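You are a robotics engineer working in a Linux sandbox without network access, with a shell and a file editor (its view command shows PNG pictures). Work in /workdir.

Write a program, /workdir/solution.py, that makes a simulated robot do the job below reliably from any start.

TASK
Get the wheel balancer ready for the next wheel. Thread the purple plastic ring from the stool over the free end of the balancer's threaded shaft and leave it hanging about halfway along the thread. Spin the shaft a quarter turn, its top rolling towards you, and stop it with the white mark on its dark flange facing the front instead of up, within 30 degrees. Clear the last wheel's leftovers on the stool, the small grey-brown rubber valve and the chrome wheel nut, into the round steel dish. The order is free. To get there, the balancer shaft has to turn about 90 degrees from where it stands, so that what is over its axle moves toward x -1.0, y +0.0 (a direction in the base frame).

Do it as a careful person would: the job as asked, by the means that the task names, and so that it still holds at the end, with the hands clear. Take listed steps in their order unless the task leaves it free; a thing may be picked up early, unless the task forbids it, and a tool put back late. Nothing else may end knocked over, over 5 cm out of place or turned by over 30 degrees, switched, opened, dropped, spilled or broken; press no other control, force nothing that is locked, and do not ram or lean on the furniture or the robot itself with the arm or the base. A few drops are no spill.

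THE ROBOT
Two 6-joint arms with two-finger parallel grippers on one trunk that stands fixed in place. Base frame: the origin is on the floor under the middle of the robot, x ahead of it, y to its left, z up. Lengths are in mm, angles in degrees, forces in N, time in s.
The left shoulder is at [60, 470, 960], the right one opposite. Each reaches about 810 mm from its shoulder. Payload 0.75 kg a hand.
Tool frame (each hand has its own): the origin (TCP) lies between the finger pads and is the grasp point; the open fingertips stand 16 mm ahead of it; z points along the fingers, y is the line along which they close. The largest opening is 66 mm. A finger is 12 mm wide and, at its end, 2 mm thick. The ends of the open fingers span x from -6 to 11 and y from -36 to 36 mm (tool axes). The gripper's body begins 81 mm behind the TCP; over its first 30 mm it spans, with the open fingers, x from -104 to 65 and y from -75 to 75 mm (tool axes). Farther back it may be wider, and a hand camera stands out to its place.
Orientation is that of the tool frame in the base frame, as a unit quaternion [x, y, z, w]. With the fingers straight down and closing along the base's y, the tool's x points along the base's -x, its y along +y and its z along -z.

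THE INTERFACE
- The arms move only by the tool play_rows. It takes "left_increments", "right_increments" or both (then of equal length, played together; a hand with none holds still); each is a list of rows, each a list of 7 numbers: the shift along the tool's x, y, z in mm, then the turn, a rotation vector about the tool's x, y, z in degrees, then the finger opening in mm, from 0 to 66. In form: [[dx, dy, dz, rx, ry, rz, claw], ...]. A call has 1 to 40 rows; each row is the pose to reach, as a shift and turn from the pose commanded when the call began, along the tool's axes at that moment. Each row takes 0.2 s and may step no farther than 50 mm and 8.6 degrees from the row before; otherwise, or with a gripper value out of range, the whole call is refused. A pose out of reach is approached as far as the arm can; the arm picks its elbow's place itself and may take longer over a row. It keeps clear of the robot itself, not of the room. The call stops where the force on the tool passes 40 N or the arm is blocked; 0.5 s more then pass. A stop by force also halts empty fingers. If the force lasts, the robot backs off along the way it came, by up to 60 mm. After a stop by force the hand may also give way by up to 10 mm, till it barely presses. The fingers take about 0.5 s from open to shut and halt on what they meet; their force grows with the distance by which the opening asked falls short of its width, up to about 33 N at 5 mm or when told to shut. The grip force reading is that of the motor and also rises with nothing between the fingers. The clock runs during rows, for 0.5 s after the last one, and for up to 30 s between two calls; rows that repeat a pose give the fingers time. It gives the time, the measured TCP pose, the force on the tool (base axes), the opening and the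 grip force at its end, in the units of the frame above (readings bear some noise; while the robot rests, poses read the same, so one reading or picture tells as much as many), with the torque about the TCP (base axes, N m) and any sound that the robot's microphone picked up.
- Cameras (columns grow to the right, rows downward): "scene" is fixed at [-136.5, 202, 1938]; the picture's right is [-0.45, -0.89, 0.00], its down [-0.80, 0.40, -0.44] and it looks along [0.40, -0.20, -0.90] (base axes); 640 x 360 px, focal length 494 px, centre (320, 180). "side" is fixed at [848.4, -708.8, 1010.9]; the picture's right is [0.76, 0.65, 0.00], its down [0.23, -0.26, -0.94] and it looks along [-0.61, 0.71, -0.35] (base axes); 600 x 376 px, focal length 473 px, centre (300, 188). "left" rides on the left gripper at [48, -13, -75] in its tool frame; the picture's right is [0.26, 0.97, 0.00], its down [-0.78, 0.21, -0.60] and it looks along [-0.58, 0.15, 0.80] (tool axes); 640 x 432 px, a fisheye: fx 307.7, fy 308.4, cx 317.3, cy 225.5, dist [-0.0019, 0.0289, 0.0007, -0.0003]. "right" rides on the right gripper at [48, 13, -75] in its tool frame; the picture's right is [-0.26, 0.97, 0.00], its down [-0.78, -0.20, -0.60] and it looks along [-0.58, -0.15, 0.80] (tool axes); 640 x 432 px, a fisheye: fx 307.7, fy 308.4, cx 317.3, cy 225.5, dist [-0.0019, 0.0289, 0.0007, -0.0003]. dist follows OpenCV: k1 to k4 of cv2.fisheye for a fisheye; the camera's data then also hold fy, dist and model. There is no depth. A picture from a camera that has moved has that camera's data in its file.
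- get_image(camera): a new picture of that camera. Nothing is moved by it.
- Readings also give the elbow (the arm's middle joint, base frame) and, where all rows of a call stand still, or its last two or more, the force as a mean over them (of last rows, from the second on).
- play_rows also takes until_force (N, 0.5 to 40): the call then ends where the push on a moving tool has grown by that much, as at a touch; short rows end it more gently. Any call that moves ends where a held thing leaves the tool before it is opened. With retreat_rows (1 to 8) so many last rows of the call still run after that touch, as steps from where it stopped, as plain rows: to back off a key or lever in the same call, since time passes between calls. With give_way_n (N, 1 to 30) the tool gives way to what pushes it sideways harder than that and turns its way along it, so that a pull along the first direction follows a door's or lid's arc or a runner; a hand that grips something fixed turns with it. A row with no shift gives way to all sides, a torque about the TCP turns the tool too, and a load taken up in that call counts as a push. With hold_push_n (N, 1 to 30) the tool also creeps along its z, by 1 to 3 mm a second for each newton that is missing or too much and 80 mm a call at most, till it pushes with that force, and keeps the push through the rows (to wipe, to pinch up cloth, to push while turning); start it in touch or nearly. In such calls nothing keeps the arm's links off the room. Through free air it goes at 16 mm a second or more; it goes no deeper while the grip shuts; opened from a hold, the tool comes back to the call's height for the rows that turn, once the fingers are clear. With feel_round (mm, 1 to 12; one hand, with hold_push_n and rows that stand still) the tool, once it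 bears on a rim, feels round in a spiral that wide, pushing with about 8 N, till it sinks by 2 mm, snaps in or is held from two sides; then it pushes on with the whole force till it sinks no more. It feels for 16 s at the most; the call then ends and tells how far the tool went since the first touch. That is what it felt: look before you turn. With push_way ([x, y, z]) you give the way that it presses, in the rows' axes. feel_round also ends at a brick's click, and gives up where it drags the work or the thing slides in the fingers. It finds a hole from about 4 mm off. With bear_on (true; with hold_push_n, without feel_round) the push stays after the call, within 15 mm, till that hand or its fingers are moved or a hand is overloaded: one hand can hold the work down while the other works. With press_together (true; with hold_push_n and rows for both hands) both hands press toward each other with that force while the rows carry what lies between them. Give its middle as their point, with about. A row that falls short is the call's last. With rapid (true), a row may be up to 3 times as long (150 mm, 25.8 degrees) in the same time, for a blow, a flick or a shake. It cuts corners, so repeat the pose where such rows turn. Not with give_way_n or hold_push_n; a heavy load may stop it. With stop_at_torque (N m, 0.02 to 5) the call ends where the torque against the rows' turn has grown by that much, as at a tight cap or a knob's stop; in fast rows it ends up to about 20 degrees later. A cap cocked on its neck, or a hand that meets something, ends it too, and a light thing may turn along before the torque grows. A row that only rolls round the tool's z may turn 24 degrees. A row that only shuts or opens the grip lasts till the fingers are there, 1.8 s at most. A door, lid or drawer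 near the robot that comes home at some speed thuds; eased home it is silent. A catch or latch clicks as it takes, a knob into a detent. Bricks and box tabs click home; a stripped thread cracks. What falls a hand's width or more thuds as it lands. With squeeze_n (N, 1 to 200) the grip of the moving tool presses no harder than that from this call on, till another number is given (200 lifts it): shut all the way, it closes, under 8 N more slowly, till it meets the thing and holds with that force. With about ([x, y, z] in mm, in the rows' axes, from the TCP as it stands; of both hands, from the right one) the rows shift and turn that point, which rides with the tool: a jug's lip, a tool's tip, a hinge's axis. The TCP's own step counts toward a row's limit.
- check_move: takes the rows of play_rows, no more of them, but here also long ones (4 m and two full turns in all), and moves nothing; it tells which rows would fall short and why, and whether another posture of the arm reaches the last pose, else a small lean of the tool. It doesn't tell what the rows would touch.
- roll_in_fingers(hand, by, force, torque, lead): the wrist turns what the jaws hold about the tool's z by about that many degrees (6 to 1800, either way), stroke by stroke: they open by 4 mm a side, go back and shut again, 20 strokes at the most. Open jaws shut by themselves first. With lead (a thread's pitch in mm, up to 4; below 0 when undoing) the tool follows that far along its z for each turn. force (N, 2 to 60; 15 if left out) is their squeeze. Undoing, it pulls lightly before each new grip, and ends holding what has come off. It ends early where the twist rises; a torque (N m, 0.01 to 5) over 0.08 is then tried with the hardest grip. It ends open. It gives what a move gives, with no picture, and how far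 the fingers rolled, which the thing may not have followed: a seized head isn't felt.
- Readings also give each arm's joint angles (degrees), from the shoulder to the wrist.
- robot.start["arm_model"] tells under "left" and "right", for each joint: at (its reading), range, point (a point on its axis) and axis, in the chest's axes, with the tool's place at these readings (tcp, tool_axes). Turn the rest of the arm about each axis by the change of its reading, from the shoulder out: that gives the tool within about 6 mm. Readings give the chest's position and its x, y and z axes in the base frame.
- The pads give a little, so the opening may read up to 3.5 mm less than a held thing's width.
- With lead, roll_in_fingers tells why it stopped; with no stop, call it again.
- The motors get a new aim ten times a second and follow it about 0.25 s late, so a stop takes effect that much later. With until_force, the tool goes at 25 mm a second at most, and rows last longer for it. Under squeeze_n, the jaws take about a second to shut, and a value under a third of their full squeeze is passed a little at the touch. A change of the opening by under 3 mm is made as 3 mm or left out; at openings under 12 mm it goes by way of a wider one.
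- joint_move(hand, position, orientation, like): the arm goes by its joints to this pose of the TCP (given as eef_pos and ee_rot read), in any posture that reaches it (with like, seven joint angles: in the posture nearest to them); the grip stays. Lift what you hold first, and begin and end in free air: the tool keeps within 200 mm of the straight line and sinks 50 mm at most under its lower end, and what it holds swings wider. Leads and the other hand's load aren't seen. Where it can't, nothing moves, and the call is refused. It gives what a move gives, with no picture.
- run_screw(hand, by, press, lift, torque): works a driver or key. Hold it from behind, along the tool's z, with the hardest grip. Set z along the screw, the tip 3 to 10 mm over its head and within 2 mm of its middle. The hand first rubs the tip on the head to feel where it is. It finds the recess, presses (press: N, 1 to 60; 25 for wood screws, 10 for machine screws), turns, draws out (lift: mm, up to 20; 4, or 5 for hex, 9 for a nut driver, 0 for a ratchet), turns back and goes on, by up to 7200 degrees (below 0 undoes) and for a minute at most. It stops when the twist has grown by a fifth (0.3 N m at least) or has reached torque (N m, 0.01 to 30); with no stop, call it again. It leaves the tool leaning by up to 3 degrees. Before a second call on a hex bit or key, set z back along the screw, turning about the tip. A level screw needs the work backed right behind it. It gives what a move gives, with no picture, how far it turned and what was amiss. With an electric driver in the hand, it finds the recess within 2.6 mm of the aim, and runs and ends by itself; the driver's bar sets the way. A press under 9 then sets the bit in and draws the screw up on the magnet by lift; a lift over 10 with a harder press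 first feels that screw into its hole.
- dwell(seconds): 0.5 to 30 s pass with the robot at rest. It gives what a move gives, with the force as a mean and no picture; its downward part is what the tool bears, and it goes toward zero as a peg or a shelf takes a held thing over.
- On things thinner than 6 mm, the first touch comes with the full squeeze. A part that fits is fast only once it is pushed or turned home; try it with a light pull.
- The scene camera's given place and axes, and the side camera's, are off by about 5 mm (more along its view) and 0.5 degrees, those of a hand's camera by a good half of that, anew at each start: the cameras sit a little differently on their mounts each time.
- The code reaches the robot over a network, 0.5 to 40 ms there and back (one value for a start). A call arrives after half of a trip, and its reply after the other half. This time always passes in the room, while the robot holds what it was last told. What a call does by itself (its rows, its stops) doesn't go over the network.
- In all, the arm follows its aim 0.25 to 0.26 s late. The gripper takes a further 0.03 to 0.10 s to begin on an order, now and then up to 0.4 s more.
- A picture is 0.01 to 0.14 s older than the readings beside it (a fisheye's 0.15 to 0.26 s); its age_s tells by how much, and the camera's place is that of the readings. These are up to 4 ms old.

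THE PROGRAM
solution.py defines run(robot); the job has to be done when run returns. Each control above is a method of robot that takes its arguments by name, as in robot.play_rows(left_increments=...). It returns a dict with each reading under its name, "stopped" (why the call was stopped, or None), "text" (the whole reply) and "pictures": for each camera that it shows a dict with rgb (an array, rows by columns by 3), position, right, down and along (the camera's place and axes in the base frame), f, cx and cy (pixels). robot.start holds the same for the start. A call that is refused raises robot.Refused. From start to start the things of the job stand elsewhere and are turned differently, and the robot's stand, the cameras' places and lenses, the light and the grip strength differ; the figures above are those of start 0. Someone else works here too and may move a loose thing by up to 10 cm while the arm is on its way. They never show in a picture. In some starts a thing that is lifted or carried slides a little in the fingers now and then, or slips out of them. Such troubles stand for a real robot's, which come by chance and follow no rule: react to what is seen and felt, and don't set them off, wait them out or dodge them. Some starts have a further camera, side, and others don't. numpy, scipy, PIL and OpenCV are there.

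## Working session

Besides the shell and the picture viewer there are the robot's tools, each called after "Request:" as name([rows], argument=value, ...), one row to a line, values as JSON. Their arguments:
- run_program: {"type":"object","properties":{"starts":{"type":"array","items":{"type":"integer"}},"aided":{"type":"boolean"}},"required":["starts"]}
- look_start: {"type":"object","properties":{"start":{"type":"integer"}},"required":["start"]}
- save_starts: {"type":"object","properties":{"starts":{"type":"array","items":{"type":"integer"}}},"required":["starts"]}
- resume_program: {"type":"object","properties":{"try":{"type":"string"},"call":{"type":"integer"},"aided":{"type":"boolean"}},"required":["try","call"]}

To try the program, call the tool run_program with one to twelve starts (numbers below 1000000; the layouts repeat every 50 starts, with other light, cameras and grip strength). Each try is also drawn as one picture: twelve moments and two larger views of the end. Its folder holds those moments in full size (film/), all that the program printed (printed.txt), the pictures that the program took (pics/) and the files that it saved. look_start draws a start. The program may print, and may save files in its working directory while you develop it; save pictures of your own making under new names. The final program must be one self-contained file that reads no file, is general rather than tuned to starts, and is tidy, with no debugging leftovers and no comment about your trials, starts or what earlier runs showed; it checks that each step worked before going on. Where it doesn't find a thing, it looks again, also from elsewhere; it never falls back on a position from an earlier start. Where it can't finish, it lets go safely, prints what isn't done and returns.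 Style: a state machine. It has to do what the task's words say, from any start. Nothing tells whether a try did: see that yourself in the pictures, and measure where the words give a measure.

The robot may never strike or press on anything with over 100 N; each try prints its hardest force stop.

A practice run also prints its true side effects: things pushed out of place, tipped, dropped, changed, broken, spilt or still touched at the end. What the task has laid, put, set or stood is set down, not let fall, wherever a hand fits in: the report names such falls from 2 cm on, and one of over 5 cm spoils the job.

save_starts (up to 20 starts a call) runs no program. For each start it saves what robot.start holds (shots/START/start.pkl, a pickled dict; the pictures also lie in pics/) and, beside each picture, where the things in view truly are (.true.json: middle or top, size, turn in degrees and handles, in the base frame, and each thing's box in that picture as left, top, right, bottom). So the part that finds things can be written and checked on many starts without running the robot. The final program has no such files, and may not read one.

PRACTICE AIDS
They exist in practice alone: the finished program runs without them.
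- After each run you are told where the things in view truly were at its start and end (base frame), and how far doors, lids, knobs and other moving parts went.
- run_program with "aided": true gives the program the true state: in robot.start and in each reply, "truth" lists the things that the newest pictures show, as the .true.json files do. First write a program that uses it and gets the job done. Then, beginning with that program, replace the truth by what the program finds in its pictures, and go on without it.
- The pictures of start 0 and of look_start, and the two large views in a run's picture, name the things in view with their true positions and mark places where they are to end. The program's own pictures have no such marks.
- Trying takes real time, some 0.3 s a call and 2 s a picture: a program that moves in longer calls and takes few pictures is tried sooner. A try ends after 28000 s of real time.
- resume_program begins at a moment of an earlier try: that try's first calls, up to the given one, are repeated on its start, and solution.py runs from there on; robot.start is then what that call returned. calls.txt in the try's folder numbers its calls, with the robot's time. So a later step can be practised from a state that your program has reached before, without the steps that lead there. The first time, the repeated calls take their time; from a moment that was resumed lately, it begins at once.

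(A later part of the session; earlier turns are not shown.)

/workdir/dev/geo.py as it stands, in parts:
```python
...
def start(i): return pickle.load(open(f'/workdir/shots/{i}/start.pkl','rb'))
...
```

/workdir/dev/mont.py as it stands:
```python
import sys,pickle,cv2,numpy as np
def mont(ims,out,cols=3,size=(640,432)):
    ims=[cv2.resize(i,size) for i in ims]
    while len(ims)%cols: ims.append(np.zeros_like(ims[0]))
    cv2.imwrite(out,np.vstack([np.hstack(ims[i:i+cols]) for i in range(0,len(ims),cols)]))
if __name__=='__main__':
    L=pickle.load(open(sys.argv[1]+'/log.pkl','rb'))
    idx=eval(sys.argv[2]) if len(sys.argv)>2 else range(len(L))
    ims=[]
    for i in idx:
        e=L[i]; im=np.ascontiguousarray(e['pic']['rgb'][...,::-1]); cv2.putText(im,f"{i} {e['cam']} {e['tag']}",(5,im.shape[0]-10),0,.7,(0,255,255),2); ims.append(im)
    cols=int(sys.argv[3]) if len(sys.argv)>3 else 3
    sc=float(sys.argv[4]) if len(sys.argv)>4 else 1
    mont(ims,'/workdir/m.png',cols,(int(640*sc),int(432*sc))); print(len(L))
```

```bash
cd /workdir && python3 dev/ds.py '012_start*' 'gauge_shaft mark|turn_shaft' 2 0.9 '0:20:5' ; sed -n 120,200p runs/012_start2/log.txt | cut -c1-200
```

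```text
4
95 LOOK right thread_ring ring 12.0 {'ring': ([366.0, -36.0, 700.0], 82)}
      find_ring Ring(centre=([361.9, -38.4, 705.1]), normal=([ 0.1, -1. ,  0.1]), quality=(0.9239856855796742)) tool [-26.6 -12.6 123.2] n [ 22.   -8.7 -51.8] 0.5s
96   l at [343.   -2.6 730.7] err [-0.4  0.1  0.1] F [  5. -18. -11.] w 7.8 j [ 69.  50.  86. 124. -35. -63.]
97 LOOK right thread_ring ring 12.0 {'ring': ([366.0, 0.0, 702.0], 82)}
98   l at [342.3  95.5 733.7] err [-1.1 -1.8  3.1] F [  4. -13. -11.] w 7.8 j [ 64.  39. 111.  99. -27. -39.]
99 LOOK right thread_ring ring 12.0 {'ring': ([367.0, 98.0, 706.0], 81)}
100   l grip 36 -> 35.8 0.0 F [  6. -13. -10.]
101   l at [289.4 109.  809.1] err [-1.4  0.7  2.8] F [  6. -11. -10.] w 35.8 j [ 71.  23. 121. 113. -32. -49.]
103   l grip 35.8 -> 35.8 0.0 F [  7. -12. -10.]
104   r grip 30 -> 30.0 0.1 F [-0.  1.  1.]
105   r at [ 336.7 -175.4  758.2] err [ 1.8  1.7 -0.4] F [  8.   6. -14.] w 30.0 j [ 26.  39. 131. -65. -53.  11.]
106   r at [ 339.9 -176.1  803.5] err [ 3.2 -0.7 -1.5] F [  9.   4. -13.] w 30.0 j [ 26.  29. 133. -70. -50.  19.]
109 LOOK right survey_stool ring  {'ring': ([374.0, 99.0, 686.0], 90)}
      find_stool [ 349.9 -303.6  635. ]  0.0s
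      find_dish None  0.1s
111 LOOK right survey_stool ring  {'ring': ([374.0, 99.0, 686.0], 90)}
      find_stool [ 355.  -299.2  635. ]  0.0s
      find_dish None  0.1s
113 LOOK right survey_stool ring  {'ring': ([374.0, 99.0, 686.0], 90)}
      find_stool [ 353.1 -302.   635. ]  0.0s
      find_dish [ 421.6 -235.   635. ]  0.1s
      find_ring Ring(centre=([386.6,  71.9, 705.5]), normal=([-0.1, -0. ,  1. ]), quality=(0.7707915899846834)) tool [-111.9  353.8  193. ] n [ 22.6   5.6 -52. ] 0.4s
      find_valve Sighting(centre=([ 259.2, -332.4,  635. ]), score=0.5698190331459045, axis=([ 0.9, -0.5,  0. ]))  0.9s
      find_standing_nut Sighting(centre=([ 417.7, -329. ,  635. ]), score=1.1050925254821777, axis=None)  0.1s
115 LOOK right survey_stool ring  {'ring': ([374.0, 99.0, 686.0], 90)}
      find_stool [ 353.9 -303.3  635. ]  0.0s
      find_dish [ 422.4 -236.3  635. ]  0.1s
      find_ring Ring(centre=([379.8,  60.3, 722.1]), normal=([-0.1, -0. ,  1. ]), quality=(0.6523734450953853)) tool [-156.9  328.   285.4] n [ 10.8   5.4 -55.7] 0.3s
      find_valve Sighting(centre=([ 258.6, -333.5,  635. ]), score=0.5437766313552856, axis=([ 0.9, -0.5,  0. ]))  0.9s
      find_standing_nut Sighting(centre=([ 420.4, -330.3,  635. ]), score=0.9961361885070801, axis=None)  0.1s
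117 LOOK right survey_stool ring  {'ring': ([374.0, 99.0, 686.0], 90)}
      find_stool [ 351.  -307.7  635. ]  0.0s
      find_dish [ 418.  -242.2  635. ]  0.1s
      find_ring Ring(centre=([389.1,  77.1, 701.1]), normal=([-0. , -0.1,  1. ]), quality=(0.6953666099419946)) tool [-180.1  339.   344.3] n [ 12.   19.3 -52.3] 0.4s
      find_valve Sighting(centre=([ 258.5, -336.2,  635. ]), score=0.5899486541748047, axis=([ 0.9, -0.4,  0. ]))  0.9s
      find_standing_nut Sighting(centre=([ 416.5, -334.8,  635. ]), score=1.206587314605713, axis=None)  0.1s
118   l grip 35.8 -> 35.8 0.0 F [-10.  20.  -4.]
119   r grip 30.0 -> 30.0 0.1 F [4. 0. 6.]
122 LOOK right survey_stool ring  {'ring': ([374.0, 99.0, 686.0], 90)}
      find_stool [ 355.4 -298.6  635. ]  0.0s
      find_dish None  0.1s
124 LOOK right survey_stool ring  {'ring': ([374.0, 99.0, 686.0], 90)}
      find_stool [ 353.1 -303.4  635. ]  0.0s
      find_dish None  0.1s
126 LOOK right survey_stool ring  {'ring': ([374.0, 99.0, 686.0], 90)}
      find_stool [ 352.6 -304.3  635. ]  0.0s
      find_dish [ 418.1 -238.8  635. ]  0.1s
      find_ring Ring(centre=([380.2,  66.7, 716. ]), normal=([-0.1, -0. ,  1. ]), quality=(0.6608067796262385)) tool [-157.9  342.1  291.4] n [ 11.    4.6 -55.8] 0.4s
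      find_valve Sighting(centre=([ 257.1, -334.7,  635. ]), score=0.5515946745872498, axis=([ 0.9, -0.5,  0. ]))  0.9s
      find_standing_nut Sighting(centre=([ 419. , -331.3,  635. ]), score=1.231675148010254, axis=None)  0.1s
128 LOOK right survey_stool ring  {'ring': ([374.0, 99.0, 686.0], 90)}
      find_stool [ 352.5 -307.4  635. ]  0.0s
      find_dish [ 418.  -243.4  635. ]  0.1s
      find_ring Ring(centre=([397.7, 116.3, 682.4]), normal=([-0.1, -0. ,  1. ]), quality=(0.6916781870382681)) tool [-194.4  374.7  376.6] n [ 14.   21.1 -51.1] 0.3s
      find_valve Sighting(centre=([ 259.7, -335.7,  635. ]), score=0.5400415658950806, axis=([ 0.9, -0.4,  0. ]))  0.8s
      find_standing_nut Sighting(centre=([ 418. , -335.4,  635. ]), score=1.3019533157348633, axis=None)  0.1s
130 LOOK right survey_stool ring  {'ring': ([374.0, 99.0, 686.0], 90)}
      find_stool [ 356.  -299.1  635. ]  0.0s
      find_dish None  0.1s
131   l grip 35.8 -> 35.8 0.0 F [-11.  19.  -3.]
132   r grip 30.0 -> 30.0 0.0 F [-1. -2. -7.]
135 LOOK right survey_stool ring  {'ring': ([374.0, 99.0, 686.0], 90)}
      find_stool [ 354.1 -301.6  635. ]  0.0s
      find_dish None  0.1s
137 LOOK right survey_stool ring  {'ring': ([374.0, 99.0, 686.0], 90)}
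      find_stool [ 353.2 -302.5  635. ]  0.0s
      find_dish [ 418.7 -237.   635. ]  0.1s
      find_ring Ring(centre=([378.8,  60.4, 725.5]), normal=([-0., -0.,  1.]), quality=(0.6815427624565668)) tool [-155.2  333.8  283.8] n [ 10.2   5.7 -55.8] 0.3s
      find_valve Sighting(centre=([ 257.1, -332.9,  635. ]), score=0.5824089050292969, axis=([ 0.9, -0.5,  0. ]))  0.8s
      find_standing_nut Sighting(centre=([ 419.7, -330.4,  635. ]), score=1.2321953773498535, axis=None)  0.1s
139 LOOK right survey_stool ring  {'ring': ([374.0, 99.0, 686.0], 90)}
      find_stool [ 354.3 -306.2  635. ]  0.0s
      find_dish None  0.1s
141 LOOK right survey_stool ring  {'ring': ([374.0, 99.0, 686.0], 90)}
      find_stool [ 355.4 -300.   635. ]  0.0s
      find_dish None  0.1s
143 LOOK right survey_stool ring  {'ring': ([374.0, 99.0, 686.0], 90)}
      find_stool [ 352.4 -303.3  635. ]  0.0s
      find_dish None  0.1s
144   l grip 35.8 -> 35.8 0.1 F [-10.  19.  -4.]
145   r grip 30.0 -> 30.0 0.2 F [-15.  -5.  -1.]
```

View /workdir/m.png

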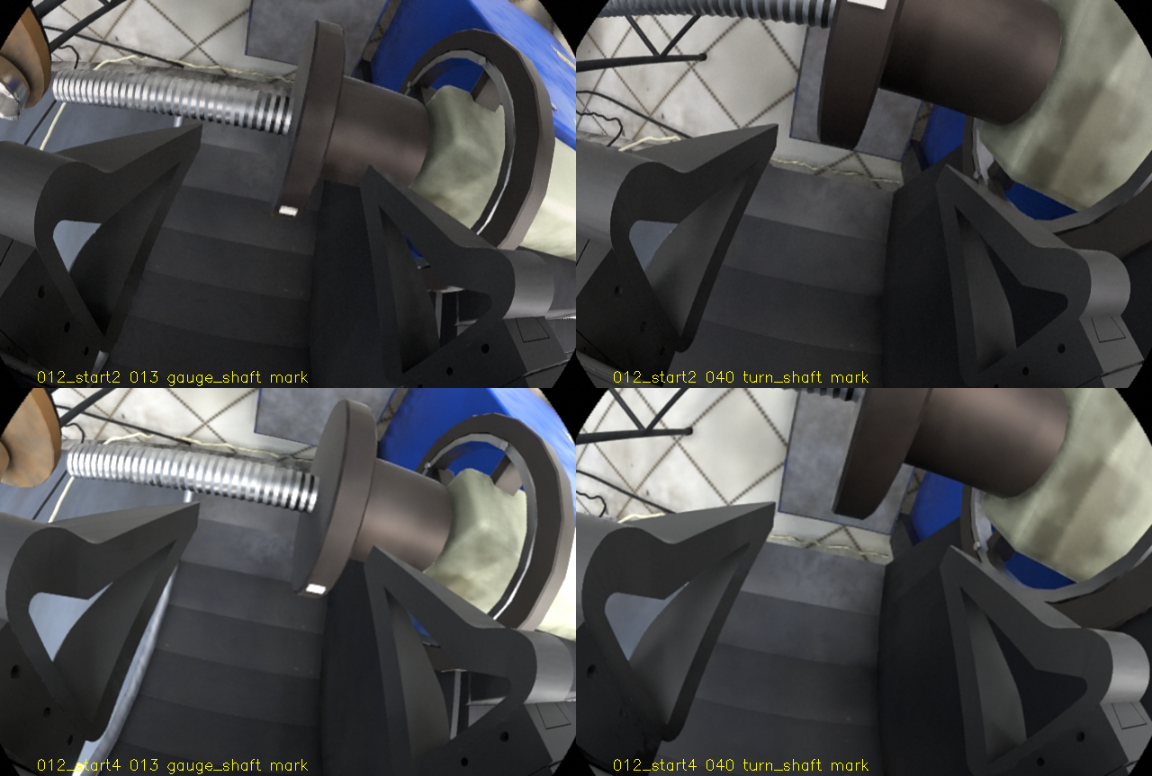

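```bash
cd /workdir && ls dev && cat dev/t_poses*.py | head -80 && python3 - <<'E'
import pickle,numpy as np
np.set_printoptions(precision=2,suppress=True,linewidth=150)
s=pickle.load(open('shots/0/start.pkl','rb'))
for k,v in s['arm_model']['left'].items(): print(k,np.array(v))
E
```

```text
base.py
c1.py
ds.py
e1.py
e2.py
e3.py
geo.py
kin.py
lib0.py
lib1.py
mont.py
rec.py
ring0.py
t_crop.py
t_dish.py
t_end.py
t_finger.py
t_finger2.py
t_lead.py
t_mount.py
t_mount2.py
t_poses.py
t_poses2.py
t_poses3.py
t_ring.py
t_shaft.py
t_stool.py
t_stool2.py
t_things.py
t_things2.py
t_unwrap.py
x1.py
x2.py
from ds import *
import geo,itertools
S=source('a','b'); globals().update({k:getattr(S,k) for k in 'UP LEFT AHEAD frame turn unit norm heading across'.split()})
class R: pass
r=R(); r.start=geo.start(0); L=S.Link(r); La=S.Arm(L,'left'); Ra=S.Arm(L,'right')
print('range',Ra.lower,Ra.upper); print('points in tool frame',((Ra.model_points-Ra.model_tool)@Ra.model_tool_axes).round())
lay=sorted({tuple(geo.truth(i)['balancer shaft']['pivot'][:2]) for i in range(50)}); print(lay)
def cam(arm,eye,target,y,below):
    sg=1 if arm is Ra else -1
    A=frame(target-eye,y)@frame([-np.tan(np.radians(below)),-.13*sg,1],LEFT).T
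    return eye-A@[48,13*sg,-75],A
def J(a,p,A):
    j=a.posture(p,A); return None if j is None else j.round().astype(int).tolist()
rs=lambda d:np.cos(np.radians(d))*UP-np.sin(np.radians(d))*AHEAD
for X,P in lay:
    m=np.array([X,P-170,700.]); tip=m-125*LEFT; st=np.array([X-20,P-560,635.])
    print(X,P,'obs',J(Ra,*cam(Ra,tip+[-50,-220,48],tip,-AHEAD,18)),'gauge',[J(La,*cam(La,m+90*LEFT+260*rs(l),m+110*LEFT,LEFT,15)) for l in(45,65)])
    o='   spin'
    for lean in(20,28):
        o+=f' lean{lean}:'
        for th in(-10,15,30,40,50):
            A=turn(-th*LEFT)@turn([-lean,0,0])@frame(-UP,-AHEAD); j=J(La,m-70*LEFT,A); o+=' -' if j is None or J(La,m-70*LEFT-75*A[:,2],A) is None else f' {j[1]}/{j[3]}/{j[4]}'
    print(o,j)
    o='   hand'
    H=np.array([max(st[0]-30,370),st[1]+100,790])
    for pitch,roll in((30,0),(30,30),(40,30),(40,45)):
        zl=La.outward(H)*np.cos(np.radians(pitch))-UP*np.sin(np.radians(pitch)); AL=frame(zl,np.cross(UP,zl))@turn([0,0,roll]); AR=frame(AL[:,1],-zl); pr=H-AR@[0,28,13]
        o+=f' | {J(La,H-38*zl,AL)} {J(Ra,pr,AR)} w{(pr-200*AR[:,2])[[0,2]].round().astype(int).tolist()}'.replace(', ',',')
    print(o)
from ds import *
import geo,itertools,time
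S=source('a','b'); globals().update({k:getattr(S,k) for k in 'UP LEFT AHEAD frame turn unit norm heading across'.split()})
class R: pass
r=R(); r.start=geo.start(0); L=S.Link(r); La=S.Arm(L,'left'); Ra=S.Arm(L,'right')
lay=sorted({tuple(geo.truth(i)['balancer shaft']['pivot'][:2]) for i in range(50)})
def J(a,p,A):
    j=a.posture(p,A); return None if j is None else j.round().astype(int).tolist()
t=time.time(); J(La,np.array([420,90,700.]),frame(-UP,LEFT)); print(time.time()-t)
for X,P in lay:
    m=np.array([X,P-170,700.]); print(X,P)
    for along,lean in((0,0),(-20,0),(-50,10),(-70,15),(50,-10),(-70,45)):
        o=f'  along{along} lean{lean}:'
        for th in(-10,0,15,30,40,50):
            A=turn(-th*LEFT)@turn([-lean,0,0])@frame(-UP,-AHEAD); j=J(La,m+along*LEFT,A); o+=' -' if j is None or J(La,m+along*LEFT-75*A[:,2],A) is None else f' {j[1]}/{j[2]}/{j[3]}/{j[4]}/{j[5]}'
        print(o)
exec(open('dev/t_poses2.py').read().split('t=time')[0])
def hp():
    body=np.array(list(itertools.product(np.linspace(-104,65,4),np.linspace(-75,75,4),(-81,-111))))
    wrist=np.array([[45*np.cos(a),45*np.sin(a),z] for a in np.arange(8)*np.pi/4 for z in(-160,-200,-240)])
    return np.vstack([body,wrist])
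HP=hp()
def gap(p,A):
    q=p+HP@A.T
    plat=np.hypot(np.maximum(q[:,0]-180,0),np.maximum(np.maximum(780-q[:,2],q[:,2]-838),0)).min()
    return min(plat,q[:,2].min()-685)
for X,P in lay:
    m=np.array([X,P-170,700.]); o=f'{X} {P} spin'
    for al in (0,45):
      for th in(-10,0,15,30,40,50):
        A=turn(-th*LEFT)@frame(-UP,AHEAD); j=J(La,m+al*LEFT,A); o+=' -' if j is None or J(La,m+al*LEFT-75*A[:,2],A) is None else f' {j[3]}/{j[4]}/{j[5]}'
      o+=' |'
    print(o)
res={}
for dx,dy,z,pitch,az,roll,flip in itertools.product((0,40),(90,),(770,),(10,25,40,55),(-20,0,20),(-90,-70,-50,-30,0),(0,)):
    rows=[]
    for X,P in lay:
        st=np.array([X-20,P-560,635.]); H=np.array([st[0]+dx,st[1]+dy,z])
        zl=turn([0,0,az])@La.outward(H)*np.cos(np.radians(pitch))-UP*np.sin(np.radians(pitch)); AL=frame(zl,np.cross(UP,zl))@turn([0,0,roll]); AR=frame(AL[:,1],-zl); pr=H-AR@[0,28,13]; pl=H-38*zl
        a,b,c=J(La,pl,AL),J(Ra,pr,AR),J(La,pl-70*zl,AL)
        if a is None or b is None or c is None: rows.append(None); continue
        rows.append((min(gap(pl,AL),gap(pl-70*zl,AL)),min(gap(pr,AR),gap(pr-50*AR[:,2],AR)),a[3],a[4],c[4],b[3],b[4],b[5]))
    ok=[r for r in rows if r]
    if len(ok)>=7:
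        a=np.array(ok); print(dx,dy,z,'pitch',pitch,'az',az,'roll',roll,len(ok),'gaps',a[:,:2].min(0).round(),'L j4',a[:,2].min(),a[:,2].max(),'j5',a[:,3:5].min(),a[:,3:5].max(),' R j4',a[:,5].min(),a[:,5].max(),'j5',a[:,6].min(),a[:,6].max(),'j6',a[:,7].min(),a[:,7].max())
at [55.53 33.86  0.   57.68  0.14 89.23 55.76]
range [[-175.  175.]
 [-104.   70.]
 [   0.    0.]
 [   2.  178.]
 [-175.  175.]
 [-105.  126.]
 [-175.  175.]]
point [[ 60.  470.  -48. ]
 [ 60.  470.    0. ]
 [ 60.  470.    0. ]
 [182.6 291.4 215.9]
 [295.8 126.6 210.6]
 [352.3  44.2 207.9]
 [351.3  45.2 103.1]]
axis [[ 0.    0.   -1.  ]
 [ 0.82  0.57  0.  ]
 [ 0.    0.    0.  ]
 [ 0.82  0.57  0.  ]
 [-0.57  0.82  0.03]
 [ 0.82  0.57 -0.  ]
 [ 0.01 -0.01  1.  ]]
slides [False False False False False False False]
tcp [350.5  46.1   8.1]
tool_axes [[-1.   -0.    0.01]
 [-0.    1.    0.01]
 [-0.01  0.01 -1.  ]]
```

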